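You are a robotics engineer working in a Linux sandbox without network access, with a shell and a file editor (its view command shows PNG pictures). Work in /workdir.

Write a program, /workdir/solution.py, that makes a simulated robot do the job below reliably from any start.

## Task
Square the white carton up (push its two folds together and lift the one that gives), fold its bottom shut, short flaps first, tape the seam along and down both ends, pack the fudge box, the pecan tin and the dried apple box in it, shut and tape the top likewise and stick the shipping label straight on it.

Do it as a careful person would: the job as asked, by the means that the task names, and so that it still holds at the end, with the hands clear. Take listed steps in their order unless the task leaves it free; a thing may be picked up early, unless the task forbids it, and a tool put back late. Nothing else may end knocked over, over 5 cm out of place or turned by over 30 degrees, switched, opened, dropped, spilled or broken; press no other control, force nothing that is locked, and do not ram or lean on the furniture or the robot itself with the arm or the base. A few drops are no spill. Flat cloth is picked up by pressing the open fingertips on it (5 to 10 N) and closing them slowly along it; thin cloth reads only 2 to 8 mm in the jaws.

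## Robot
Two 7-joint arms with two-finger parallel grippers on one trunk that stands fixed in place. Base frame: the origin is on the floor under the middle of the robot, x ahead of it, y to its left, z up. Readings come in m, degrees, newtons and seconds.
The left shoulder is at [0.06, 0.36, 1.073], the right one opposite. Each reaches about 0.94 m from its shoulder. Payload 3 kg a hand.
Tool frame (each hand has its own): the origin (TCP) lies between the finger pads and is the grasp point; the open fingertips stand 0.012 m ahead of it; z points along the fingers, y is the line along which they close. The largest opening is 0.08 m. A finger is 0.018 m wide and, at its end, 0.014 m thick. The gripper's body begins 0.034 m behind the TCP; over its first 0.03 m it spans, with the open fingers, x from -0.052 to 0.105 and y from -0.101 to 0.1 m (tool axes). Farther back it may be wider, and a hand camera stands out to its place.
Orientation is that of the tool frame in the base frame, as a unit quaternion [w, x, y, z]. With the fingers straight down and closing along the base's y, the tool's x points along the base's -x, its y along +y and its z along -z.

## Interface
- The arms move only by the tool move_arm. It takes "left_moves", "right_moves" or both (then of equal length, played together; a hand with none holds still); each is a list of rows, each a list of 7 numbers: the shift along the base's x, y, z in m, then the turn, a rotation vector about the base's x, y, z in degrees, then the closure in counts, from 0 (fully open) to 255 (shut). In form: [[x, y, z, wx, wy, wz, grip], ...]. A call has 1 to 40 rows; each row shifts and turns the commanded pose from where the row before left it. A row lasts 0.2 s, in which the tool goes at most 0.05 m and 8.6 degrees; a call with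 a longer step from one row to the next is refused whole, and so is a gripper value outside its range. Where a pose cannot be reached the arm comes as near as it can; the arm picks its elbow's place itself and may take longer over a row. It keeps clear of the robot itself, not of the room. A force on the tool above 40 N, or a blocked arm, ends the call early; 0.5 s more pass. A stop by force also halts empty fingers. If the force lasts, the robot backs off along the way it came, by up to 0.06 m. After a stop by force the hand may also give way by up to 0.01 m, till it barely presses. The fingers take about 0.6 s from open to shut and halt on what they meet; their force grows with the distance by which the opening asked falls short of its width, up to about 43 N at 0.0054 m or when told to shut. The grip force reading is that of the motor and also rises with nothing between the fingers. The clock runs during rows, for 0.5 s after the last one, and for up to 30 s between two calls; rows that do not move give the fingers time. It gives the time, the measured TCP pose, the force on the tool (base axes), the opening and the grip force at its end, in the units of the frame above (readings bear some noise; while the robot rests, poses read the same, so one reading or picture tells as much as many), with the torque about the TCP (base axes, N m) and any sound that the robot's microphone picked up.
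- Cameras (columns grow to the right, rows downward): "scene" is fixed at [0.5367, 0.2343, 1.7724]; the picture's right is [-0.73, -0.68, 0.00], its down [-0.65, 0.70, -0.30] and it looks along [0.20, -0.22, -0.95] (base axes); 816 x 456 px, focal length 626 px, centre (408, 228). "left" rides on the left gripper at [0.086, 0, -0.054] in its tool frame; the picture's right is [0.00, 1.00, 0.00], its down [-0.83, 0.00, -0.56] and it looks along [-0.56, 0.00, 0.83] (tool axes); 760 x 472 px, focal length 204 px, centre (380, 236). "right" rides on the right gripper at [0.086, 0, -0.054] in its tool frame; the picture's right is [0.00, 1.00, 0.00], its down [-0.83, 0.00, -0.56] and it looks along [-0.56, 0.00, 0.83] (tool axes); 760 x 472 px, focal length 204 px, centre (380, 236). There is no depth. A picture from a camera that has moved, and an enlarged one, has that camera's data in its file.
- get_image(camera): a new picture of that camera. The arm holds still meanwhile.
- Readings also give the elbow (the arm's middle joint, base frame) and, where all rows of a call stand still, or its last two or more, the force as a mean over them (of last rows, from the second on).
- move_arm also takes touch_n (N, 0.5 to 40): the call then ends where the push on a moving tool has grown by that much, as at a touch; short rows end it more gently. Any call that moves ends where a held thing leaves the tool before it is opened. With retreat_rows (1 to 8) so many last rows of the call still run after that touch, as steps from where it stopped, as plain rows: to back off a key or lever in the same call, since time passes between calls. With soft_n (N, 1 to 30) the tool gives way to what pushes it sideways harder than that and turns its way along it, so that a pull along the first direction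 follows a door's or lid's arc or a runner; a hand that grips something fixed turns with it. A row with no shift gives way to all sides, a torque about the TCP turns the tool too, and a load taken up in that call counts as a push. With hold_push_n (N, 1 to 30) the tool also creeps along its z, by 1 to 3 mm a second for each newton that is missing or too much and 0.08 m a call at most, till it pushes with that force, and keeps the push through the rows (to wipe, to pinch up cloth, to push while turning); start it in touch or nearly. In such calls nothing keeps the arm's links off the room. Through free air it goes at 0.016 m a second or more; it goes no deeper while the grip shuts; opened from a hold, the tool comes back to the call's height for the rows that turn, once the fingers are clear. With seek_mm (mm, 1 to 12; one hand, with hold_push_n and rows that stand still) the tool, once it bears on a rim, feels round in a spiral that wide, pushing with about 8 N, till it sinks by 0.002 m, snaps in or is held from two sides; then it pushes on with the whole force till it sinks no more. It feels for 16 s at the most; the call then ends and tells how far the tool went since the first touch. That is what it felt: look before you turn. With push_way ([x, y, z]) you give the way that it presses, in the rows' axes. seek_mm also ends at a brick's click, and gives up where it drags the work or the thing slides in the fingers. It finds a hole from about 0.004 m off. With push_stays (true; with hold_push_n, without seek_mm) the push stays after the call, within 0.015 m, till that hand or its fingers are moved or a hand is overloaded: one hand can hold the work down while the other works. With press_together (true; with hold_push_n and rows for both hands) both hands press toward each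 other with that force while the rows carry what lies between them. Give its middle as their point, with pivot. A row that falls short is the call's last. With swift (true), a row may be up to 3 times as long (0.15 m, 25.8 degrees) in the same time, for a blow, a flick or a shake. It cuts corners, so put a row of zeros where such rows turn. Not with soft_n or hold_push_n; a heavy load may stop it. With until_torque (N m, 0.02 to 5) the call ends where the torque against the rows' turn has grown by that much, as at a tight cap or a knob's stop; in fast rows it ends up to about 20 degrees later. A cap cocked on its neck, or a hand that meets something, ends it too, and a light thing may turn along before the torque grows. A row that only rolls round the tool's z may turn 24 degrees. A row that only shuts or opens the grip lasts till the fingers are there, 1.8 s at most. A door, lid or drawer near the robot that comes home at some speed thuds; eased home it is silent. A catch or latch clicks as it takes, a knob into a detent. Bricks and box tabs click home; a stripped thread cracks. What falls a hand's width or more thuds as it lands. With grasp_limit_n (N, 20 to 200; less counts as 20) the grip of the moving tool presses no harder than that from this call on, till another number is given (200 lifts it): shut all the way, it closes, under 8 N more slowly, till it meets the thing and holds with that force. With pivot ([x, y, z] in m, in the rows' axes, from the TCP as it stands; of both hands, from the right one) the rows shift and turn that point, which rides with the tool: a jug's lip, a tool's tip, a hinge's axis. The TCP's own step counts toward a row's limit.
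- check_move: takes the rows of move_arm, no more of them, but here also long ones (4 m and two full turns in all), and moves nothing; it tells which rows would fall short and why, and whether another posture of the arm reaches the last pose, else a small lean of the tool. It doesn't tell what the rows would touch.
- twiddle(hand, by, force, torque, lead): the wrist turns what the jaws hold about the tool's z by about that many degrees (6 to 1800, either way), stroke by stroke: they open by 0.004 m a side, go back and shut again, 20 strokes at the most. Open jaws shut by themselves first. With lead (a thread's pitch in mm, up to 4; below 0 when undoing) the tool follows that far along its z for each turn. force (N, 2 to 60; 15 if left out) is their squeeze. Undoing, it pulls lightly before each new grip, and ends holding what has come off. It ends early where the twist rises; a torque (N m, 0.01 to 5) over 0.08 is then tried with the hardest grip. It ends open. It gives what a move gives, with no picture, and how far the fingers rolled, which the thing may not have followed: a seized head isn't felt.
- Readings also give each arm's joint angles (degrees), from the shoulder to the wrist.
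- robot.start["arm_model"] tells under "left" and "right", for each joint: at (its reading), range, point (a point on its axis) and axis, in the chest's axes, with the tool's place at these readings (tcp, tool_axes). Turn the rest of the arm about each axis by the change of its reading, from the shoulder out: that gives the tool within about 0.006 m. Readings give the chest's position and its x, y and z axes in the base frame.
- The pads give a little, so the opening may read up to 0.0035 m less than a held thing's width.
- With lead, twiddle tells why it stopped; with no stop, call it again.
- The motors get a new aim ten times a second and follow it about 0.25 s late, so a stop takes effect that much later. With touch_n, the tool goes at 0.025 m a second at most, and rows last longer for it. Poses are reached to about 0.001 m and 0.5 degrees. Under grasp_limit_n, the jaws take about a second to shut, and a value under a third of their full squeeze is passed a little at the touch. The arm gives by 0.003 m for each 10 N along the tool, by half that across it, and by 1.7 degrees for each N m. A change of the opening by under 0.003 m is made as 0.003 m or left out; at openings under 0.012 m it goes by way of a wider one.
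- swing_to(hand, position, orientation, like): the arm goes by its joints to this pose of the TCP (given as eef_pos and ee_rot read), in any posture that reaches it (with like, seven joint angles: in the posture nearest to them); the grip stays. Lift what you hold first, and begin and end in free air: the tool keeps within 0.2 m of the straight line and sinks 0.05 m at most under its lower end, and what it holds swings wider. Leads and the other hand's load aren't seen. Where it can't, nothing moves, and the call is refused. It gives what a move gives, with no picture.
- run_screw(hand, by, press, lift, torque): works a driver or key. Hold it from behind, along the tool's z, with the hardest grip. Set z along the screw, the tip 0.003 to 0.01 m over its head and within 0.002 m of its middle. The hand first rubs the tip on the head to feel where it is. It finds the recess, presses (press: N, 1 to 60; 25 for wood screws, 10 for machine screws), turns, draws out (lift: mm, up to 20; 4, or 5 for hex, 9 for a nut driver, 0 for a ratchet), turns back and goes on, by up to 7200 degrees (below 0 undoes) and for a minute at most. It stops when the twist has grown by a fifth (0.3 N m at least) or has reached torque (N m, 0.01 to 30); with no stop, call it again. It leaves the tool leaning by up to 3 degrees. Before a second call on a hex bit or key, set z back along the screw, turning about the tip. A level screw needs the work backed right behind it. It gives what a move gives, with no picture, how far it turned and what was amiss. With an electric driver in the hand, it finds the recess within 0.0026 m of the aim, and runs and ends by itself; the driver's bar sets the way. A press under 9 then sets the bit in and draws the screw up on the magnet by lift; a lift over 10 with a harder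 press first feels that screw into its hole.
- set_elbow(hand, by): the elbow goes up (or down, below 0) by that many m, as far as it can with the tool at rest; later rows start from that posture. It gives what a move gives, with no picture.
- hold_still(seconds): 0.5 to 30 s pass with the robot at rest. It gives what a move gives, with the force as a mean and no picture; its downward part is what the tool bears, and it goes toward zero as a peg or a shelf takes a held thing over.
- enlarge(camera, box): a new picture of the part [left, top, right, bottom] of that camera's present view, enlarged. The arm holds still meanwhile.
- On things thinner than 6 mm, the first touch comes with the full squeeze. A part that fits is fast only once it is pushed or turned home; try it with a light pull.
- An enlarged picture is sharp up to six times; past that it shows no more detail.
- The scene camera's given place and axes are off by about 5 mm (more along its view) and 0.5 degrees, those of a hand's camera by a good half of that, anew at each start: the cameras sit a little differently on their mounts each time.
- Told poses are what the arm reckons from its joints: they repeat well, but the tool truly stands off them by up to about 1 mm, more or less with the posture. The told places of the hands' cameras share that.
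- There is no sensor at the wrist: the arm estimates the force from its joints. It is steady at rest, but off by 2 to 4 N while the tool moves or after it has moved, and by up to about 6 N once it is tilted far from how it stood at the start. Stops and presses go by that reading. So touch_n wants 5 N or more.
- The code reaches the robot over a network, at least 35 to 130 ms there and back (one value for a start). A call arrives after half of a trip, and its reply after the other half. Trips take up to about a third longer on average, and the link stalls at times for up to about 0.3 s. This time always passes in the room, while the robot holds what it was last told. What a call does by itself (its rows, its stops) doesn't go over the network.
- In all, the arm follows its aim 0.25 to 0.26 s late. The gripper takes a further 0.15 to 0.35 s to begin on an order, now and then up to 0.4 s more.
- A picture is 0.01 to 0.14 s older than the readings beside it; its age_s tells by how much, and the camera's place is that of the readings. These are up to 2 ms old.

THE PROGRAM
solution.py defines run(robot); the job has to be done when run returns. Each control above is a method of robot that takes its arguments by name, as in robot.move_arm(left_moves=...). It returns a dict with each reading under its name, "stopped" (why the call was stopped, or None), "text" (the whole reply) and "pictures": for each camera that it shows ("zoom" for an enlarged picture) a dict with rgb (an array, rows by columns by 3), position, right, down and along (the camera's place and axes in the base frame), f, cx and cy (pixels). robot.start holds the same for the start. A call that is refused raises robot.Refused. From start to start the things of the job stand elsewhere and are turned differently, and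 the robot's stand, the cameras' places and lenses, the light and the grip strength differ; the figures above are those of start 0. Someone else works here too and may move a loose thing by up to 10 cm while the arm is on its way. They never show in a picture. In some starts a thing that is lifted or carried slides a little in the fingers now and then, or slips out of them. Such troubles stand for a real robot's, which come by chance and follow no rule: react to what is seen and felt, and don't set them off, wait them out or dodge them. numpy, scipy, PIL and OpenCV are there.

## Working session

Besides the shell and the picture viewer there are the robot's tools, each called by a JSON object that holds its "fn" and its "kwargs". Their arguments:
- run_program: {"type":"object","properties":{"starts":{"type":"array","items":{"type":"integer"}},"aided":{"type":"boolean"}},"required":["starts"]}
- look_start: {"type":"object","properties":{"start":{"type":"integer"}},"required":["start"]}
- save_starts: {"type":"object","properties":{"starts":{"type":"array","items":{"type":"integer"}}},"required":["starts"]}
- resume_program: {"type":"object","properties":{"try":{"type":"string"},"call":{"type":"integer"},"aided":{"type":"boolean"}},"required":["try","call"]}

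Start 0 reads:
clock: 0.0
left_eef_pos: [0.4873, 0.2135, 0.9883]
left_ee_rot: [0.001, 0.001, 1.0, -0.001]
left_force: [0.0, 0.0, 0.0]
left_wrist_torque: [0.0, 0.0, 0.0]
left_gripper_width: 0.0799
left_grasp_force: 0.1
left_joint angles: [12.4, -10.0, 6.5, 143.2, 1.7, 46.6, 17.6]
left_elbow: [0.084, 0.3449, 1.3981]
right_eef_pos: [0.4997, -0.2222, 1.0595]
right_ee_rot: [0.0, 0.0, 1.0, 0.0]
right_force: [0.0, 0.0, 0.0]
right_wrist_torque: [0.0, 0.0, 0.0]
right_gripper_width: 0.0799
right_grasp_force: 0.1
right_joint angles: [9.7, -14.1, 7.4, 136.0, 2.1, 58.1, 15.7]
right_elbow: [0.0599, -0.349, 1.399]
chest position: [0.0001, 0.0, 1.0729]
chest axes: [[1.0, -0.0002, 0.0], [0.0002, 1.0, 0.0], [0.0, 0.0, 1.0]]
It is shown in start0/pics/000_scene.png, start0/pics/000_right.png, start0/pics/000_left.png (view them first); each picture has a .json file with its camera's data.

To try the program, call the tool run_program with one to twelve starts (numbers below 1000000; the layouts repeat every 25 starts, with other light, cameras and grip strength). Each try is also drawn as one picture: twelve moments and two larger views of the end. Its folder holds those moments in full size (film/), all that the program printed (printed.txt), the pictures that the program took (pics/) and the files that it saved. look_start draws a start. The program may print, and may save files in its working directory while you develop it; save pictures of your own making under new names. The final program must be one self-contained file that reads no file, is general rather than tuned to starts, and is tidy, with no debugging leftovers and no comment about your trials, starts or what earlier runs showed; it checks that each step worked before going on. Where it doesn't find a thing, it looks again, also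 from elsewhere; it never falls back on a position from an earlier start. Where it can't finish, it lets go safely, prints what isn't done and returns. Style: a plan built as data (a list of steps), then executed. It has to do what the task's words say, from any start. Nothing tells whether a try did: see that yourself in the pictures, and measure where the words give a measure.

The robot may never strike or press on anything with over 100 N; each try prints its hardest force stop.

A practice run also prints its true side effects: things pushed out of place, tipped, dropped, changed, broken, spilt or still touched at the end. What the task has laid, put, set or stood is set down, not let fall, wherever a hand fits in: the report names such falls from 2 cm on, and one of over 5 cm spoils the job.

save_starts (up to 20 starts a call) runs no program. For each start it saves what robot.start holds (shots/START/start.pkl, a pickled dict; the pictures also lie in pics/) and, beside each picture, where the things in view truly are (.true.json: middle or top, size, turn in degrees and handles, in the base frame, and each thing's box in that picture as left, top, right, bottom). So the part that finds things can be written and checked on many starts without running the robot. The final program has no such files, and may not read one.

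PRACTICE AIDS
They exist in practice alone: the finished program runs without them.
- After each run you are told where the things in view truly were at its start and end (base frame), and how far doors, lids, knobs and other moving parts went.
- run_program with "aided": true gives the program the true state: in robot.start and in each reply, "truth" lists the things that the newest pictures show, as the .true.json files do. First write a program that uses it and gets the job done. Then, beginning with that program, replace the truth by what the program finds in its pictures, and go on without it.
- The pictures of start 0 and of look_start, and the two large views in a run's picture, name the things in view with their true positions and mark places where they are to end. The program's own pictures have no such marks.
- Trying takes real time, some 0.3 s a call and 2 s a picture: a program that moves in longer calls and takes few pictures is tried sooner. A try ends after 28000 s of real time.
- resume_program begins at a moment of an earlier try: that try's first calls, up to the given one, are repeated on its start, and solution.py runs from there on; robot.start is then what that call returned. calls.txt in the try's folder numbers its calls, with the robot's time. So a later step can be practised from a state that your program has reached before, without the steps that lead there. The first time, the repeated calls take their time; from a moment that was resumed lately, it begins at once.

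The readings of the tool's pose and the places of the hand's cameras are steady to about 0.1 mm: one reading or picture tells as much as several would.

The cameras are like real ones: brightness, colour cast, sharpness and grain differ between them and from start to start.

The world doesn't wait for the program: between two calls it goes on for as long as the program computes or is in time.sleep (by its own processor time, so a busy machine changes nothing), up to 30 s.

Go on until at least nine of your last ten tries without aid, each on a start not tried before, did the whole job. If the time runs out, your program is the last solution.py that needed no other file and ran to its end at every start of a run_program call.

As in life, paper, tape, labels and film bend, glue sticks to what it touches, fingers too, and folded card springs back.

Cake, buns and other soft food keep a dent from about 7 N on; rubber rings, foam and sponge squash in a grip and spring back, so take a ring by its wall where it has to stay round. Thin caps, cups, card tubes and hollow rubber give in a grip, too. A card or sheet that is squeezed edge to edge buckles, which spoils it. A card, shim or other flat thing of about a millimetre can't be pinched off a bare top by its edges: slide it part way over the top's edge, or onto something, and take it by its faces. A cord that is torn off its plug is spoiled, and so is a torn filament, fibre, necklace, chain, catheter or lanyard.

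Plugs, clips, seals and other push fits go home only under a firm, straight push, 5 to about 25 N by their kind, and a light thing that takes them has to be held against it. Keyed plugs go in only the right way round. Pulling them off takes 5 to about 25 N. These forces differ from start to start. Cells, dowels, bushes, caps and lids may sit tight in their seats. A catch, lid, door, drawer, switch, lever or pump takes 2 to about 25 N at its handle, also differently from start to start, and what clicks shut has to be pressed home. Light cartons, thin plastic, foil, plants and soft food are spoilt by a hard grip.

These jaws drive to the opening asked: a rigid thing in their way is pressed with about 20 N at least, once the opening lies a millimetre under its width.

```bash
cd /workdir; ls -laR . | head -50; cat start0/pics/*.json; nproc; free -g; python3 -V; pip list 2>/dev/null
```

```text
.:
total 16
drwxr-xr-x  4 agent agent 4096 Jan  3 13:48 .
drwxr-xr-x 22 root  root  4096 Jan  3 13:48 ..
drwxr-xr-x  2 agent agent 4096 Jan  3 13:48 pics
drwxr-xr-x  3 agent agent 4096 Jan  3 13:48 start0

./pics:
total 8
drwxr-xr-x 2 agent agent 4096 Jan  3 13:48 .
drwxr-xr-x 4 agent agent 4096 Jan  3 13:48 ..

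./start0:
total 12
drwxr-xr-x 3 agent agent 4096 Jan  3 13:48 .
drwxr-xr-x 4 agent agent 4096 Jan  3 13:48 ..
drwxr-xr-x 2 agent agent 4096 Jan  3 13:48 pics

./start0/pics:
total 1612
drwxr-xr-x 2 agent agent   4096 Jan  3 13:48 .
drwxr-xr-x 3 agent agent   4096 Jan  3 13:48 ..
-rw-r--r-- 1 agent agent    193 Jan  1  1970 000_left.json
-rw-r--r-- 1 agent agent 530968 Jan  1  1970 000_left.png
-rw-r--r-- 1 agent agent    195 Jan  1  1970 000_right.json
-rw-r--r-- 1 agent agent 533226 Jan  1  1970 000_right.png
-rw-r--r-- 1 agent agent    199 Jan  1  1970 000_scene.json
-rw-r--r-- 1 agent agent 559435 Jan  1  1970 000_scene.png
{"position": [0.4017, 0.214, 1.043], "right": [0.0001, 1.0, -0.0007], "down": [0.8264, 0.0002, 0.5631], "along": [0.5631, -0.0006, -0.8264], "f": 204.4, "cx": 380.0, "cy": 236.0, "age_s": 0.05}{"position": [0.4136, -0.2216, 1.113], "right": [-0.0009, 1.0, 0.0011], "down": [0.8274, 0.0002, 0.5616], "along": [0.5616, 0.0014, -0.8274], "f": 204.4, "cx": 380.0, "cy": 236.0, "age_s": 0.037}{"position": [0.5367, 0.2343, 1.7724], "right": [-0.7313, -0.6821, 0.0], "down": [-0.6506, 0.6976, -0.3001], "along": [0.2047, -0.2195, -0.9539], "f": 626.4, "cx": 408.0, "cy": 228.0, "age_s": 0.027}2
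               total        used        free      shared  buff/cache   available
Mem:               3           0           3           0           0           3
Swap:              0           0           0
Python 3.13.15
```

View /workdir/start0/pics/000_scene.png

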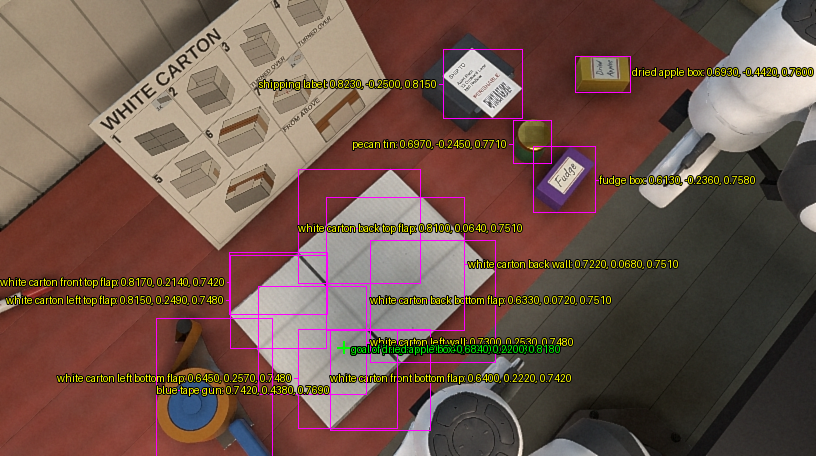

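View /workdir/start0/pics/000_left.png

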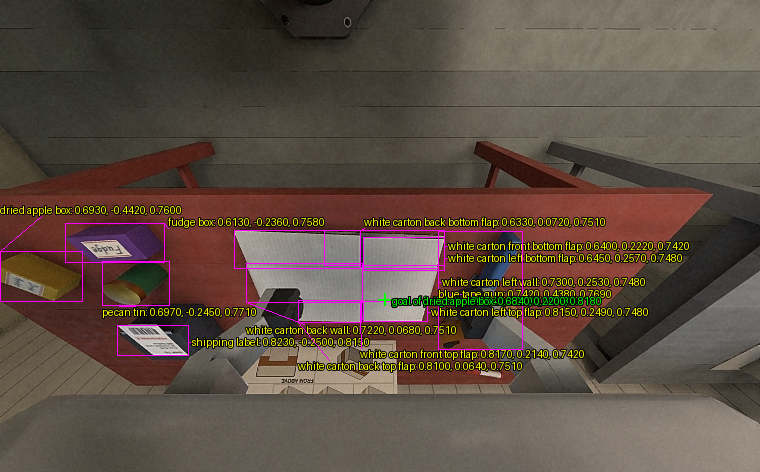

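View /workdir/start0/pics/000_right.png

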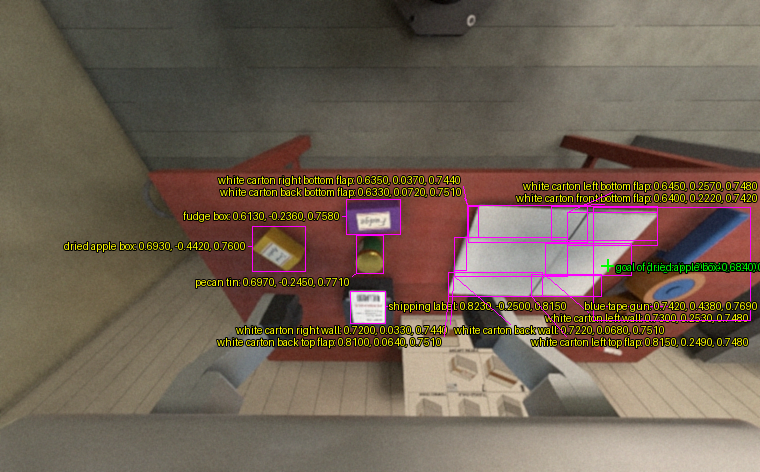

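{"fn": "save_starts", "kwargs": {"starts": [0,1,2,3,4,5,6,7,8,9,10,11,12,13,14,15,16,17,18,19]}}

```text
shots/0: start.pkl, pics/000_scene.true.json, pics/000_right.true.json, pics/000_left.true.json
shots/1: start.pkl, pics/000_scene.true.json, pics/000_right.true.json, pics/000_left.true.json
shots/2: start.pkl, pics/000_scene.true.json, pics/000_right.true.json, pics/000_left.true.json
shots/3: start.pkl, pics/000_scene.true.json, pics/000_right.true.json, pics/000_left.true.json
shots/4: start.pkl, pics/000_scene.true.json, pics/000_right.true.json, pics/000_left.true.json
shots/5: start.pkl, pics/000_scene.true.json, pics/000_right.true.json, pics/000_left.true.json
shots/6: start.pkl, pics/000_scene.true.json, pics/000_right.true.json, pics/000_left.true.json
shots/7: start.pkl, pics/000_scene.true.json, pics/000_right.true.json, pics/000_left.true.json
shots/8: start.pkl, pics/000_scene.true.json, pics/000_right.true.json, pics/000_left.true.json
shots/9: start.pkl, pics/000_scene.true.json, pics/000_right.true.json, pics/000_left.true.json
shots/10: start.pkl, pics/000_scene.true.json, pics/000_right.true.json, pics/000_left.true.json
shots/11: start.pkl, pics/000_scene.true.json, pics/000_right.true.json, pics/000_left.true.json
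shots/12: start.pkl, pics/000_scene.true.json, pics/000_right.true.json, pics/000_left.true.json
shots/13: start.pkl, pics/000_scene.true.json, pics/000_right.true.json, pics/000_left.true.json
shots/14: start.pkl, pics/000_scene.true.json, pics/000_right.true.json, pics/000_left.true.json
shots/15: start.pkl, pics/000_scene.true.json, pics/000_right.true.json, pics/000_left.true.json
shots/16: start.pkl, pics/000_scene.true.json, pics/000_right.true.json, pics/000_left.true.json
shots/17: start.pkl, pics/000_scene.true.json, pics/000_right.true.json, pics/000_left.true.json
shots/18: start.pkl, pics/000_scene.true.json, pics/000_right.true.json, pics/000_left.true.json
shots/19: start.pkl, pics/000_scene.true.json, pics/000_right.true.json, pics/000_left.true.json
```

```bash
cd /workdir; ls -R shots | head -40; python3 -c "
import numpy, scipy, cv2, PIL; print(numpy.__version__, scipy.__version__, cv2.__version__, PIL.__version__)"; python3 -c "import mujoco" ; python3 -c "import matplotlib"; python3 -c "import sklearn"; which gcc g++
```

```text
shots:
0
1
10
11
12
13
14
15
16
17
18
19
2
3
4
5
6
7
8
9

shots/0:
pics
start.pkl

shots/0/pics:
000_left.json
000_left.png
000_left.true.json
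000_right.json
000_right.png
000_right.true.json
000_scene.json
000_scene.png
000_scene.true.json

shots/1:
pics
start.pkl
2.3.5 1.16.1 4.12.0 12.3.0Traceback (most recent call last):
  File "<string>", line 1, in <module>
    import matplotlib
ModuleNotFoundError: No module named 'matplotlib'
Traceback (most recent call last):
  File "<string>", line 1, in <module>
    import sklearn
ModuleNotFoundError: No module named 'sklearn'
which: no gcc in (/usr/local/sbin:/usr/local/bin:/usr/sbin:/usr/bin:/sbin:/bin)
which: no g++ in (/usr/local/sbin:/usr/local/bin:/usr/sbin:/usr/bin:/sbin:/bin)
```

```bash
cd /workdir; cat shots/0/pics/000_scene.true.json; echo; python3 -c "
import pickle
d=pickle.load(open('shots/0/start.pkl','rb'))
for k,v in d.items():
    if k=='pictures':
        for c,p in v.items(): print(c,{a:(b if a!='rgb' else b.shape) for a,b in p.items()})
    else: print(k, repr(v))
"
```

```text
{"time_s": 0.0, "things": [{"name": "fudge box", "centre": [0.613, -0.236, 0.758], "size": [0.1, 0.052, 0.036], "yaw": -86.0, "tilt": 0, "foot_top_z": [0.74, 0.776], "box": [533, 146, 595, 212]}, {"name": "white carton inside", "top": [0.684, 0.22, 0.818], "size": [0.208, 0.138], "yaw": -93.0}, {"name": "pecan tin", "centre": [0.697, -0.245, 0.771], "size": [0.056, 0.056, 0.062], "yaw": 3.0, "tilt": 0, "foot_top_z": [0.74, 0.802], "box": [513, 120, 551, 163]}, {"name": "dried apple box", "centre": [0.693, -0.442, 0.76], "size": [0.05, 0.085, 0.04], "yaw": -48.0, "tilt": 0, "foot_top_z": [0.74, 0.78], "box": [575, 56, 630, 92]}, {"name": "shipping label", "centre": [0.823, -0.25, 0.815], "size": [0.076, 0.114, 0.0], "yaw": -90.0, "tilt": 0, "foot_top_z": [0.814, 0.816], "box": [443, 49, 522, 118]}, {"name": "white carton front bottom flap", "centre": [0.64, 0.222, 0.742],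 "handles": [[0.611, 0.259, 0.742]], "moves": "turns", "axis": [0.05, 1.0, 0.0], "pivot": [0.678, 0.22, 0.742], "now": 0.0, "shut_open": [90.0, 0.0], "box": [330, 329, 430, 430]}, {"name": "white carton left bottom flap", "centre": [0.645, 0.257, 0.748], "handles": [[0.614, 0.234, 0.749]], "moves": "turns", "axis": [-0.04, -1.0, 0.03], "pivot": [0.683, 0.255, 0.748], "now": 0.0, "shut_open": [90.0, 0.0], "box": [298, 329, 397, 428]}, {"name": "white carton back bottom flap", "centre": [0.633, 0.072, 0.751], "handles": [[0.602, 0.038, 0.751]], "moves": "turns", "axis": [-0.05, -1.0, 0.0], "pivot": [0.671, 0.071, 0.751], "now": 0.0, "shut_open": [90.0, 0.0], "box": [370, 240, 495, 362]}, {"name": "white carton right bottom flap", "centre": [0.635, 0.037, 0.744], "handles": [[0.607, 0.062, 0.744]], "moves": "turns", "axis": [0.04, 1.0, -0.03], "pivot": [0.673, 0.035, 0.744], "now": -0.0, "shut_open": [90.0, 0.0]}, {"name": "white carton left wall", "centre": [0.73, 0.253, 0.748], "moves": "turns", "axis": [-1.0, 0.05, 0.0], "pivot": [0.727, 0.178, 0.749], "now": 2.0, "shut_open": [90.0, 0.0], "box": [258, 286, 366, 394]}, {"name": "white carton back wall", "centre": [0.722, 0.068, 0.751], "moves": "turns", "axis": [-1.0, 0.05, 0.0], "pivot": [0.717, -0.042, 0.749], "now": 178.0, "shut_open": [90.0, 0.0], "box": [326, 197, 464, 330]}, {"name": "white carton right wall", "centre": [0.72, 0.033, 0.744], "moves": "turns", "axis": [-1.0, 0.05, 0.0], "pivot": [0.723, 0.108, 0.743], "now": 2.0, "shut_open": [90.0, 0.0]}, {"name": "white carton left top flap", "centre": [0.815, 0.249, 0.748], "handles": [[0.845, 0.248, 0.748]], "moves": "turns", "axis": [0.04, 1.0, -0.03], "pivot": [0.777, 0.251, 0.748], "now": 0.0, "shut_open": [90.0, 0.0], "box": [230, 255, 326, 348]}, {"name": "white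 carton front top flap", "centre": [0.817, 0.214, 0.742], "handles": [[0.847, 0.213, 0.742]], "moves": "turns", "axis": [-0.05, -1.0, 0.0], "pivot": [0.779, 0.216, 0.742], "now": 0.0, "shut_open": [90.0, 0.0], "box": [229, 252, 327, 314]}, {"name": "blue tape gun", "centre": [0.742, 0.438, 0.769], "size": [0.307, 0.125, 0.058], "yaw": -5.0, "tilt": 0, "foot_top_z": [0.74, 0.798], "handles": [[0.648, 0.428, 0.769]], "box": [156, 318, 272, 456]}, {"name": "white carton back top flap", "centre": [0.81, 0.064, 0.751], "handles": [[0.84, 0.063, 0.751]], "moves": "turns", "axis": [0.05, 1.0, 0.0], "pivot": [0.772, 0.066, 0.751], "now": 0.0, "shut_open": [90.0, 0.0], "box": [298, 169, 420, 283]}]}
stopped None
text 'clock: 0.0\nleft_eef_pos: [0.4873, 0.2135, 0.9883]\nleft_ee_rot: [0.001, 0.001, 1.0, -0.001]\nleft_force: [0.0, 0.0, 0.0]\nleft_wrist_torque: [0.0, 0.0, 0.0]\nleft_gripper_width: 0.0799\nleft_grasp_force: 0.1\nleft_joint angles: [12.4, -10.0, 6.5, 143.2, 1.7, 46.6, 17.6]\nleft_elbow: [0.084, 0.3449, 1.3981]\nright_eef_pos: [0.4997, -0.2222, 1.0595]\nright_ee_rot: [0.0, 0.0, 1.0, 0.0]\nright_force: [0.0, 0.0, 0.0]\nright_wrist_torque: [0.0, 0.0, 0.0]\nright_gripper_width: 0.0799\nright_grasp_force: 0.1\nright_joint angles: [9.7, -14.1, 7.4, 136.0, 2.1, 58.1, 15.7]\nright_elbow: [0.0599, -0.349, 1.399]\nchest position: [0.0001, 0.0, 1.0729]\nchest axes: [[1.0, -0.0002, 0.0], [0.0002, 1.0, 0.0], [0.0, 0.0, 1.0]]'
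clock 0.0
left_eef_pos [0.4873, 0.2135, 0.9883]
left_ee_rot [0.001, 0.001, 1.0, -0.001]
left_force [0.0, 0.0, 0.0]
left_wrist_torque [0.0, 0.0, 0.0]
left_gripper_width 0.0799
left_grasp_force 0.1
left_joint angles [12.4, -10.0, 6.5, 143.2, 1.7, 46.6, 17.6]
left_elbow [0.084, 0.3449, 1.3981]
right_eef_pos [0.4997, -0.2222, 1.0595]
right_ee_rot [0.0, 0.0, 1.0, 0.0]
right_force [0.0, 0.0, 0.0]
right_wrist_torque [0.0, 0.0, 0.0]
right_gripper_width 0.0799
right_grasp_force 0.1
right_joint angles [9.7, -14.1, 7.4, 136.0, 2.1, 58.1, 15.7]
right_elbow [0.0599, -0.349, 1.399]
chest position [0.0001, 0.0, 1.0729]
chest axes [[1.0, -0.0002, 0.0], [0.0002, 1.0, 0.0], [0.0, 0.0, 1.0]]
scene {'position': array([0.5367, 0.2343, 1.7724]), 'right': array([-0.7313, -0.6821,  0.    ]), 'down': array([-0.6506,  0.6976, -0.3001]), 'along': array([ 0.2047, -0.2195, -0.9539]), 'f': 626.4, 'cx': 408.0, 'cy': 228.0, 'age_s': 0.027, 'rgb': (456, 816, 3)}
right {'position': array([ 0.4136, -0.2216,  1.113 ]), 'right': array([-9.0e-04,  1.0e+00,  1.1e-03]), 'down': array([8.274e-01, 2.000e-04, 5.616e-01]), 'along': array([ 0.5616,  0.0014, -0.8274]), 'f': 204.4, 'cx': 380.0, 'cy': 236.0, 'age_s': 0.037, 'rgb': (472, 760, 3)}
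left {'position': array([0.4017, 0.214 , 1.043 ]), 'right': array([ 1.e-04,  1.e+00, -7.e-04]), 'down': array([8.264e-01, 2.000e-04, 5.631e-01]), 'along': array([ 5.631e-01, -6.000e-04, -8.264e-01]), 'f': 204.4, 'cx': 380.0, 'cy': 236.0, 'age_s': 0.05, 'rgb': (472, 760, 3)}
arm_model {'left': {'at': [12.37, -9.96, 6.52, 143.21, 1.65, 46.58, 17.62], 'range': [[-164.0, 164.0], [-99.0, 99.0], [-164.0, 164.0], [6.0, 174.0], [-164.0, 164.0], [-33.0, 179.0], [-209.0, 119.0]], 'point': [[0.06, 0.36, 0.0], [0.06, 0.36, 0.0], [0.0066, 0.3717, 0.3112], [0.0835, 0.3453, 0.3254], [0.4028, 0.2408, 0.122], [0.4028, 0.2408, 0.122], [0.4869, 0.2139, 0.0152]], 'axis': [[0.0, 0.0, -1.0], [0.2142, 0.9768, 0.0], [0.1689, -0.037, -0.9849], [0.3221, 0.9465, 0.0196], [-0.6931, 0.2216, 0.6859], [0.3033, 0.9529, -0.0013], [-0.0014, 0.0019, 1.0]], 'slides': [False, False, False, False, False, False, False], 'tcp': [0.487, 0.2137, -0.0848], 'tool_axes': [[-1.0, 0.0007, -0.0014], [0.0007, 1.0, -0.0019], [0.0014, -0.0019, -1.0]]}, 'right': {'at': [9.7, -14.13, 7.4, 135.96, 2.13, 58.09, 15.73], 'range': [[-164.0, 164.0], [-99.0, 99.0], [-164.0, 164.0], [6.0, 174.0], [-164.0, 164.0], [-33.0, 179.0], [-209.0, 119.0]], 'point': [[0.06, -0.36, 0.0], [0.06, -0.36, 0.0], [-0.016, -0.373, 0.3064], [0.0604, -0.3492, 0.3264], [0.4152, -0.2459, 0.1933], [0.4152, -0.2459, 0.1933], [0.4999, -0.222, 0.0863]], 'axis': [[0.0, 0.0, 1.0], [-0.1685, 0.9857, 0.0], [-0.2406, -0.0411, 0.9698], [-0.2902, 0.9565, -0.0314], [0.8168, 0.2304, -0.5288], [-0.2714, 0.9625, 0.0002], [-0.0003, 0.0001, -1.0]], 'slides': [False, False, False, False, False, False, False], 'tcp': [0.4998, -0.222, -0.0137], 'tool_axes': [[-1.0, -0.0003, 0.0003], [-0.0003, 1.0, 0.0001], [-0.0003, 0.0001, -1.0]]}}
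```

```bash
cd /workdir; mkdir -p v; python3 -c "
from PIL import Image, ImageDraw
for g in range(0,20,6):
    W=Image.new('RGB',(816*2,456*3))
    for i in range(6):
        if g+i>=20: break
        im=Image.open(f'shots/{g+i}/pics/000_scene.png').convert('RGB')
        ImageDraw.Draw(im).text((5,5),str(g+i),fill=(255,255,0))
        W.paste(im,((i%2)*816,(i//2)*456))
    W.save(f'v/m{g}.png')
"
```

```text
(no output)
```

View /workdir/v/m0.png

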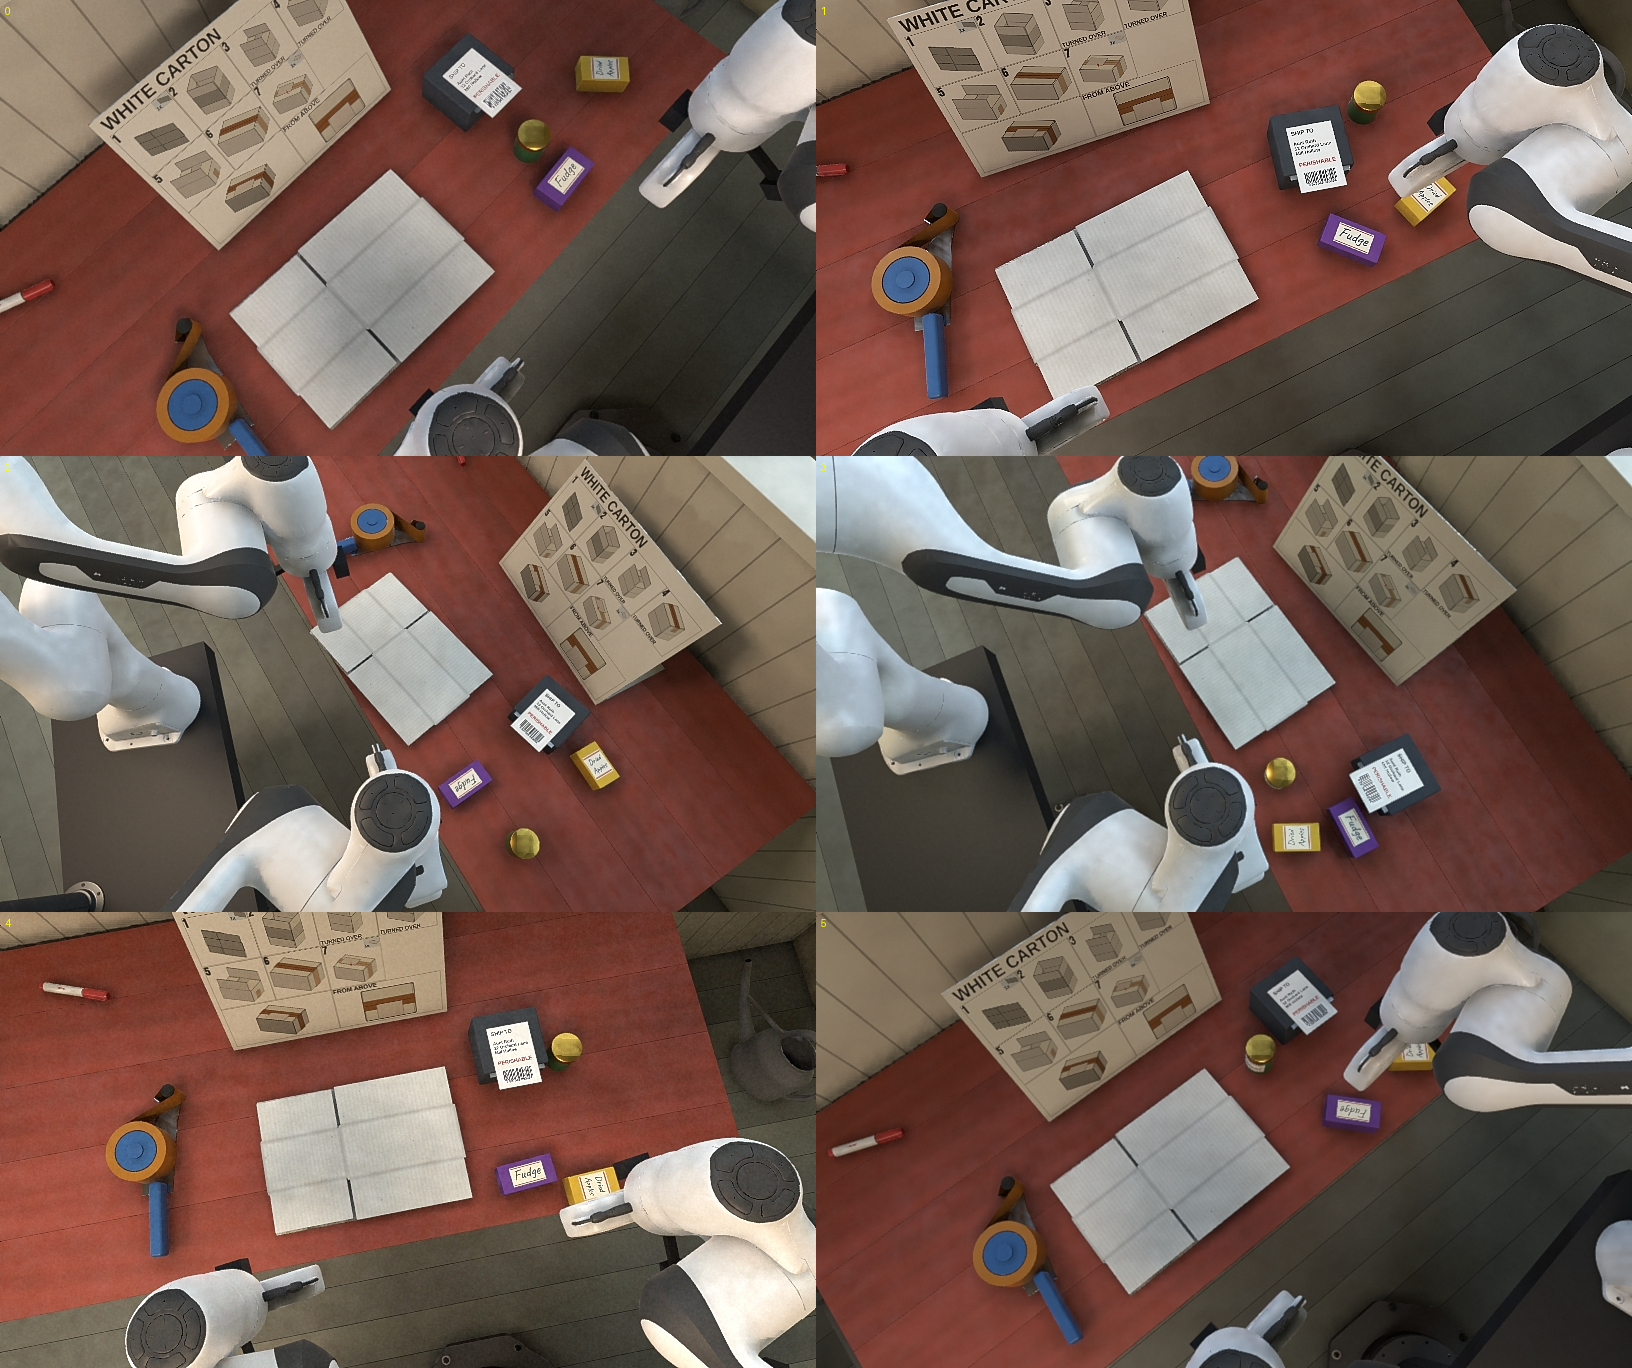

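View /workdir/v/m6.png

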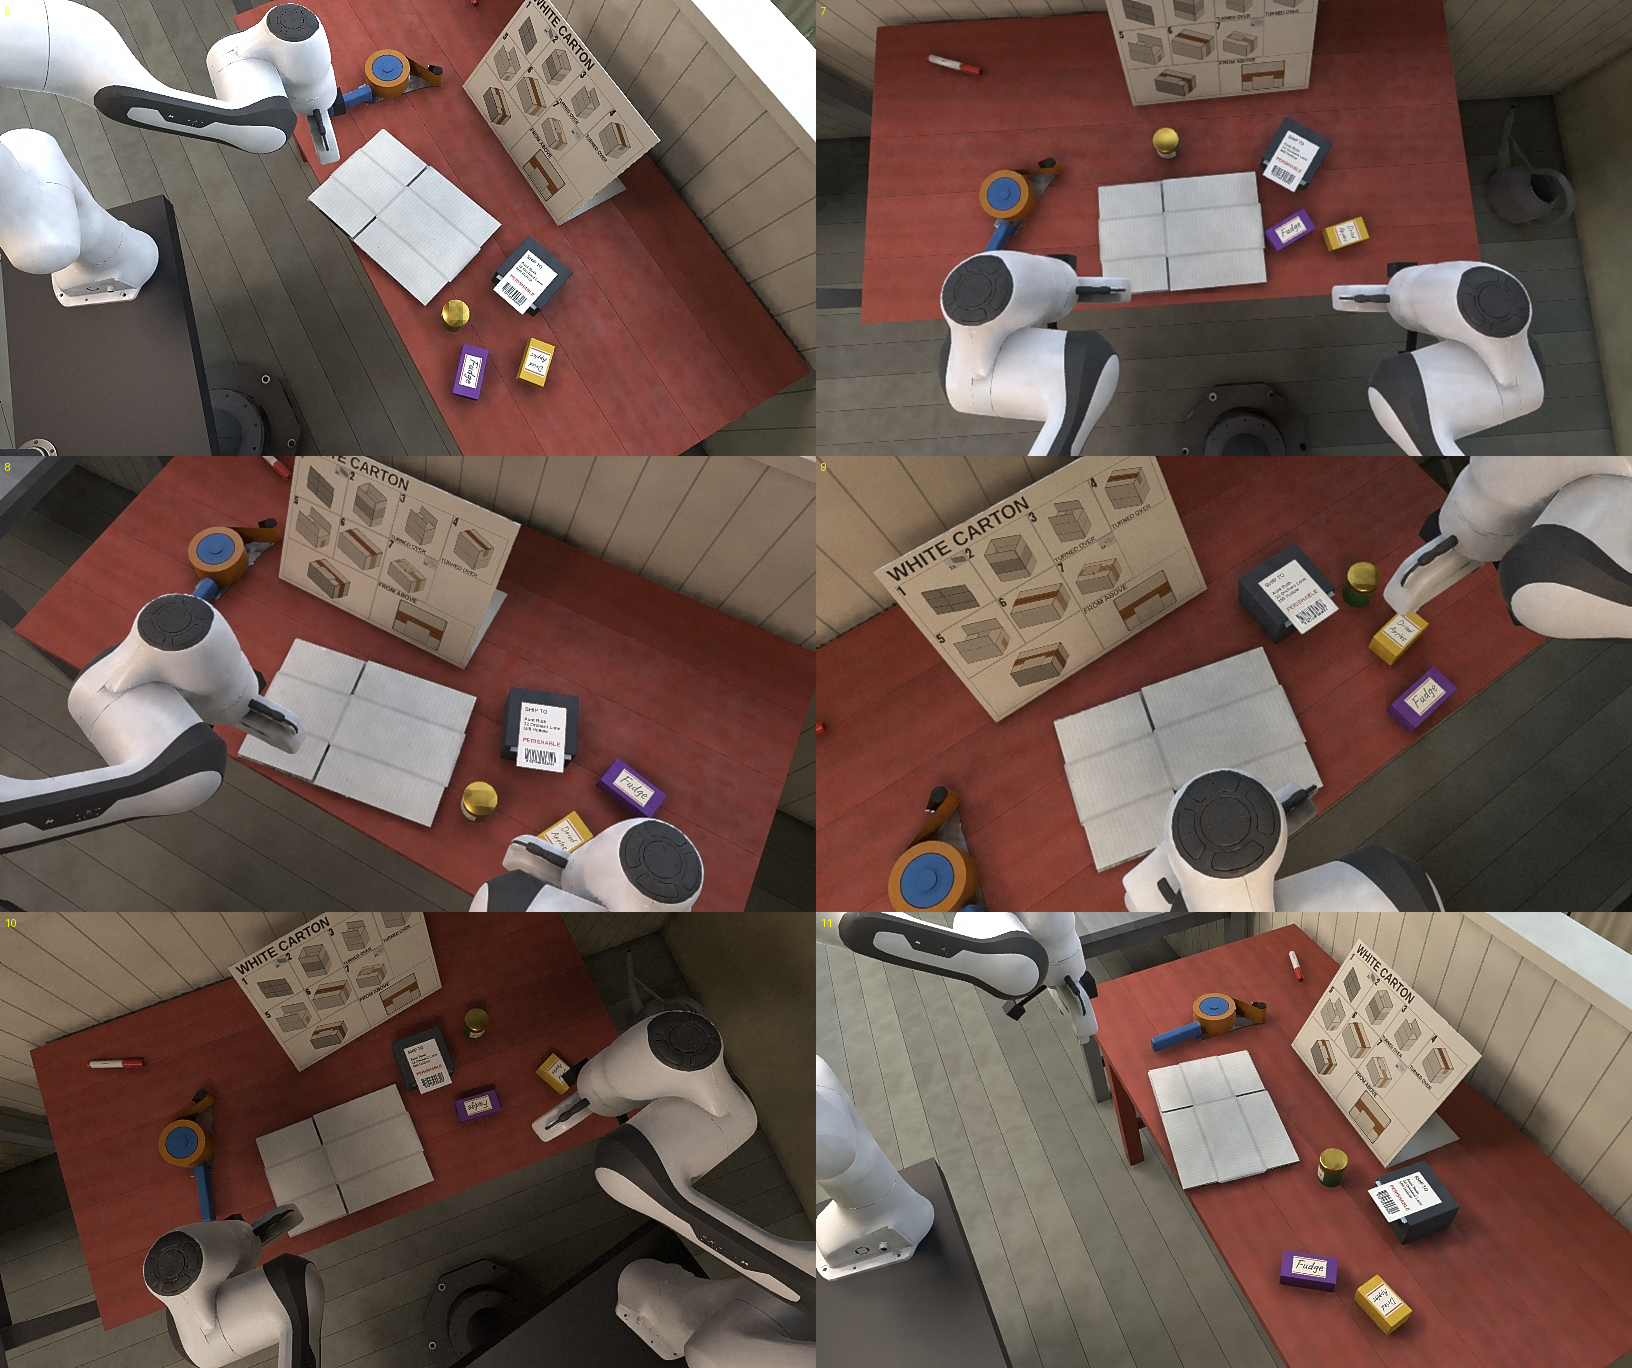

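{"fn": "save_starts", "kwargs": {"starts": [20,21,22,23,24,25,26,27]}}

```text
shots/20: start.pkl, pics/000_scene.true.json, pics/000_right.true.json, pics/000_left.true.json
shots/21: start.pkl, pics/000_scene.true.json, pics/000_right.true.json, pics/000_left.true.json
shots/22: start.pkl, pics/000_scene.true.json, pics/000_right.true.json, pics/000_left.true.json
shots/23: start.pkl, pics/000_scene.true.json, pics/000_right.true.json, pics/000_left.true.json
shots/24: start.pkl, pics/000_scene.true.json, pics/000_right.true.json, pics/000_left.true.json
shots/25: start.pkl, pics/000_scene.true.json, pics/000_right.true.json, pics/000_left.true.json
shots/26: start.pkl, pics/000_scene.true.json, pics/000_right.true.json, pics/000_left.true.json
shots/27: start.pkl, pics/000_scene.true.json, pics/000_right.true.json, pics/000_left.true.json
```

```bash
cd /workdir; cat > tab.py <<'E'
import json,pickle,numpy as np
for s in range(28):
    T={}
    for c in ['scene','left','right']:
        for t in json.load(open(f'shots/{s}/pics/000_{c}.true.json'))['things']: T[t['name']]=t
    d=pickle.load(open(f'shots/{s}/start.pkl','rb'))
    def f(n):
        t=T.get(n)
        if not t: return 'none'
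        c=t.get('centre',t.get('top'))
        return f"{c[0]:.3f},{c[1]:+.3f},{c[2]:.3f} {t.get('yaw',0):+4.0f}"
    print(s,'| box',f('white carton inside'),T['white carton inside']['size'] if 'white carton inside' in T else '','| gun',f('blue tape gun'),'| lab',f('shipping label'),'| F',f('fudge box'),'| P',f('pecan tin'),'| A',f('dried apple box'))
    print('     cam',d['pictures']['scene']['position'],d['pictures']['scene']['f'],d['pictures']['left']['f'],d['chest position'],[ (n,T[n]['size']) for n in ['fudge box','pecan tin','dried apple box','blue tape gun','shipping label'] if n in T] if s<4 else '', [n for n in T if 'carton' not in n and n not in ('fudge box','pecan tin','dried apple box','blue tape gun','shipping label')])
E
python3 tab.py
```

```text
0 | box 0.684,+0.220,0.818  -93 [0.208, 0.138] | gun 0.742,+0.438,0.769   -5 | lab 0.823,-0.250,0.815  -90 | F 0.613,-0.236,0.758  -86 | P 0.697,-0.245,0.771   +3 | A 0.693,-0.442,0.760  -48
     cam [0.5367 0.2343 1.7724] 626.4 204.4 [0.0001, 0.0, 1.0729] [('fudge box', [0.1, 0.052, 0.036]), ('pecan tin', [0.056, 0.056, 0.062]), ('dried apple box', [0.05, 0.085, 0.04]), ('blue tape gun', [0.307, 0.125, 0.058]), ('shipping label', [0.076, 0.114, 0.0])] []
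1 | box 0.709,+0.248,0.818  -92 [0.208, 0.138] | gun none | lab 0.768,-0.200,0.815 -109 | F 0.624,-0.191,0.758 -143 | P 0.819,-0.345,0.771  +78 | A 0.624,-0.340,0.760 -170
     cam [0.53   0.1293 1.7791] 626.4 204.4 [-0.0001, 0.0, 1.073] [('fudge box', [0.1, 0.052, 0.036]), ('pecan tin', [0.056, 0.056, 0.062]), ('dried apple box', [0.05, 0.085, 0.04]), ('shipping label', [0.076, 0.114, 0.0])] ['label feeder']
2 | box 0.524,+0.365,0.818  -68 [0.208, 0.138] | gun none | lab 0.820,+0.047,0.815  -64 | F 0.629,-0.020,0.758 -164 | P 0.693,-0.165,0.771  +56 | A 0.901,-0.071,0.760  +11
     cam [ 0.4808 -0.1136  1.7372] 465.7 204.4 [-0.0001, -0.0, 1.0731] [('fudge box', [0.1, 0.052, 0.036]), ('pecan tin', [0.056, 0.056, 0.062]), ('dried apple box', [0.05, 0.085, 0.04]), ('shipping label', [0.076, 0.114, 0.0])] []
3 | box 0.608,+0.314,0.818  -81 [0.208, 0.138] | gun none | lab 0.790,-0.132,0.815  -90 | F 0.703,-0.184,0.758  -90 | P 0.620,-0.035,0.771  -77 | A 0.596,-0.154,0.760  +66
     cam [ 0.4905 -0.0887  1.7492] 491.4 204.4 [-0.0001, -0.0, 1.0729] [('fudge box', [0.1, 0.052, 0.036]), ('pecan tin', [0.056, 0.056, 0.062]), ('dried apple box', [0.05, 0.085, 0.04]), ('shipping label', [0.076, 0.114, 0.0])] ['label feeder', 'leaflet']
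4 | box 0.717,+0.188,0.818  -97 [0.208, 0.138] | gun 0.826,+0.491,0.769  -12 | lab 0.822,-0.202,0.815  -97 | F 0.615,-0.163,0.758  -93 | P 0.810,-0.303,0.771   -7 | A 0.560,-0.269,0.760 +176
     cam [0.5716 0.0681 1.7623] 555.7 204.4 [0.0002, -0.0, 1.0729]  ['label feeder']
5 | box 0.717,+0.199,0.818  -96 [0.208, 0.138] | gun none | lab 0.806,-0.283,0.815  -96 | F 0.596,-0.203,0.758  +36 | P 0.799,-0.164,0.771 -176 | A 0.595,-0.376,0.760  -44
     cam [0.5196 0.2036 1.7541] 552.1 204.4 [0.0001, -0.0002, 1.073]  ['label feeder']
6 | box 0.597,+0.328,0.818  -61 [0.208, 0.138] | gun 0.709,+0.618,0.769   +8 | lab 0.856,+0.036,0.815  -61 | F 0.694,-0.095,0.758 -122 | P 0.701,+0.020,0.771 -169 | A 0.828,-0.119,0.760 +141
     cam [ 0.5151 -0.1885  1.9536] 577.3 204.4 [-0.0, 0.0, 1.0729]  []
7 | box 0.648,+0.241,0.818  -85 [0.208, 0.138] | gun 0.743,+0.563,0.769  -24 | lab 0.849,-0.073,0.815 -120 | F 0.704,-0.075,0.758  -59 | P 0.902,+0.202,0.771 -104 | A 0.696,-0.199,0.760 -162
     cam [0.5755 0.0658 1.7385] 437.5 204.4 [-0.0002, 0.0, 1.073]  ['label feeder']
8 | box 0.640,+0.161,0.818  -84 [0.208, 0.138] | gun none | lab 0.794,-0.209,0.815  -72 | F 0.795,-0.384,0.758 -105 | P 0.655,-0.159,0.771 -134 | A 0.663,-0.307,0.760 -121
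     cam [ 0.3798 -0.1601  1.8081] 626.4 204.4 [-0.0001, -0.0, 1.0728]  ['label feeder']
9 | box 0.715,+0.224,0.818 -105 [0.208, 0.138] | gun none | lab 0.834,-0.150,0.815  -89 | F 0.588,-0.221,0.758  -84 | P 0.805,-0.270,0.771  +52 | A 0.698,-0.265,0.760 -170
     cam [0.4931 0.2408 1.7071] 626.4 204.4 [0.0001, 0.0001, 1.073]  ['label feeder']
10 | box 0.684,+0.137,0.818 -103 [0.208, 0.138] | gun 0.909,+0.344,0.769  -23 | lab 0.771,-0.230,0.815 -104 | F 0.633,-0.282,0.758  +72 | P 0.803,-0.396,0.771  -93 | A 0.589,-0.490,0.760 +102
     cam [ 0.5323 -0.0098  1.7934] 438.6 204.4 [-0.0002, -0.0, 1.0729]  []
11 | box 0.729,+0.366,0.818 -104 [0.208, 0.138] | gun none | lab 0.924,-0.132,0.815  -98 | F 0.700,-0.147,0.758  -40 | P 0.871,+0.015,0.771 -132 | A 0.774,-0.267,0.760 -175
     cam [ 0.3112 -0.5288  1.7908] 611.6 204.4 [-0.0002, 0.0, 1.073]  []
12 | box 0.643,+0.178,0.818  -89 [0.208, 0.138] | gun none | lab 0.803,-0.216,0.815 -115 | F 0.677,-0.237,0.758   +3 | P 0.507,-0.434,0.771  -43 | A 0.642,-0.367,0.760  -29
     cam [ 0.4285 -0.1506  1.795 ] 626.4 204.4 [0.0, -0.0001, 1.0732]  ['label feeder']
13 | box 0.701,+0.348,0.818  -80 [0.208, 0.138] | gun none | lab 0.873,-0.027,0.815 -100 | F 0.650,-0.035,0.758 -164 | P 0.764,-0.037,0.771  -52 | A 0.653,-0.144,0.760  -82
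     cam [ 0.4869 -0.1297  1.9728] 584.1 204.4 [-0.0001, 0.0, 1.0729]  []
14 | box 0.696,+0.142,0.818  -90 [0.208, 0.138] | gun 0.738,+0.376,0.769   +3 | lab 0.769,-0.222,0.815  -77 | F 0.709,-0.354,0.758   +6 | P 0.604,-0.224,0.771  +53 | A 0.556,-0.345,0.760 +163
     cam [ 0.3576 -0.0206  2.0667] 626.4 204.4 [-0.0, 0.0, 1.0729]  ['label feeder']
15 | box 0.601,+0.250,0.818  -91 [0.208, 0.138] | gun 0.812,+0.464,0.769  -14 | lab 0.754,-0.209,0.815  -73 | F 0.620,-0.094,0.758 +163 | P 0.784,-0.069,0.771  -39 | A 0.604,-0.257,0.760  +79
     cam [0.4864 0.1702 1.7502] 613.0 204.4 [-0.0002, -0.0, 1.0729]  ['label feeder']
16 | box 0.654,+0.344,0.818  -75 [0.208, 0.138] | gun none | lab 0.867,-0.047,0.815 -106 | F 0.646,-0.033,0.758 +176 | P 0.815,+0.080,0.771  -21 | A 0.734,-0.157,0.760  +37
     cam [ 0.2623 -0.2044  2.244 ] 626.4 204.4 [0.0, -0.0, 1.0729]  []
17 | box 0.632,+0.312,0.818  -88 [0.208, 0.138] | gun 0.642,+0.657,0.769  -19 | lab 0.861,-0.013,0.815  -98 | F 0.600,-0.060,0.758  -78 | P 0.698,-0.054,0.771  +31 | A 0.642,-0.169,0.760  -85
     cam [0.3555 0.0121 1.6912] 626.4 204.4 [-0.0, 0.0, 1.0729]  []
18 | box 0.604,+0.412,0.818  -82 [0.208, 0.138] | gun 0.657,+0.670,0.769  +12 | lab 0.896,+0.067,0.815  -78 | F 0.859,-0.114,0.758  -53 | P 0.763,+0.104,0.771  -73 | A 0.740,-0.175,0.760 +114
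     cam [ 0.4775 -0.0819  1.9907] 517.7 204.4 [0.0002, -0.0, 1.073]  []
19 | box 0.596,+0.305,0.818  -82 [0.208, 0.138] | gun none | lab 0.871,-0.069,0.815  -74 | F 0.652,-0.141,0.758   +3 | P 0.723,-0.012,0.771 -122 | A 0.774,-0.154,0.760  +91
     cam [0.3731 0.7816 1.5232] 626.4 204.4 [0.0001, -0.0001, 1.073]  []
20 | box 0.701,+0.320,0.818 +111 [0.208, 0.138] | gun none | lab 0.749,+0.098,0.815 -101 | F 0.625,+0.081,0.758 +106 | P 0.804,-0.048,0.771 +113 | A 0.689,-0.113,0.760  +78
     cam [0.3561 0.1171 1.7324] 626.4 204.4 [-0.0003, 0.0001, 1.0729]  ['label feeder']
21 | box 0.655,+0.284,0.818  -88 [0.208, 0.138] | gun none | lab 0.815,-0.086,0.815  -88 | F 0.665,-0.154,0.758 -131 | P 0.559,-0.082,0.771  +67 | A 0.768,-0.215,0.760 -170
     cam [0.5278 0.2978 1.7436] 626.4 204.4 [-0.0001, -0.0, 1.0731]  ['label feeder']
22 | box 0.637,+0.293,0.818  -74 [0.208, 0.138] | gun none | lab 0.790,-0.022,0.815  -91 | F 0.623,-0.069,0.758 +161 | P 0.630,-0.171,0.771 +110 | A 0.793,-0.200,0.760  +81
     cam [0.5434 0.0339 1.7695] 572.5 204.4 [0.0001, -0.0001, 1.0731]  ['label feeder']
23 | box 0.664,+0.105,0.818 -106 [0.208, 0.138] | gun 0.822,+0.323,0.769  -18 | lab 0.695,-0.249,0.815 -103 | F 0.533,-0.323,0.758 -120 | P 0.549,-0.190,0.771  +29 | A 0.662,-0.412,0.760 +108
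     cam [ 0.2451 -0.0786  2.0771] 626.4 204.4 [0.0, 0.0, 1.0729]  ['label feeder']
24 | box 0.668,+0.237,0.818 -105 [0.208, 0.138] | gun none | lab 0.868,-0.127,0.815  -83 | F 0.660,-0.112,0.758 -179 | P 0.642,-0.259,0.771 -105 | A 0.762,-0.257,0.760 -178
     cam [0.4233 0.1624 1.6954] 547.9 204.4 [0.0, 0.0, 1.073]  ['label feeder']
25 | box 0.684,+0.220,0.818  -93 [0.208, 0.138] | gun 0.742,+0.438,0.769   -5 | lab 0.823,-0.250,0.815  -90 | F 0.613,-0.236,0.758  -86 | P 0.697,-0.245,0.771   +3 | A 0.693,-0.442,0.760  -48
     cam [0.4307 1.0057 1.5256] 626.4 204.4 [-0.0001, -0.0003, 1.0731]  ['label feeder']
26 | box 0.709,+0.248,0.818  -92 [0.208, 0.138] | gun none | lab 0.768,-0.200,0.815 -109 | F 0.624,-0.191,0.758 -143 | P 0.819,-0.345,0.771  +78 | A 0.624,-0.340,0.760 -170
     cam [0.5952 0.1797 1.7812] 626.4 204.4 [0.0001, -0.0, 1.0731]  ['label feeder']
27 | box 0.524,+0.365,0.818  -68 [0.208, 0.138] | gun 0.600,+0.641,0.769   +4 | lab 0.820,+0.047,0.815  -64 | F 0.629,-0.020,0.758 -164 | P 0.693,-0.165,0.771  +56 | A 0.901,-0.071,0.760  +11
     cam [ 0.4431 -0.0066  1.976 ] 603.4 204.4 [0.0001, -0.0001, 1.073]  []
```

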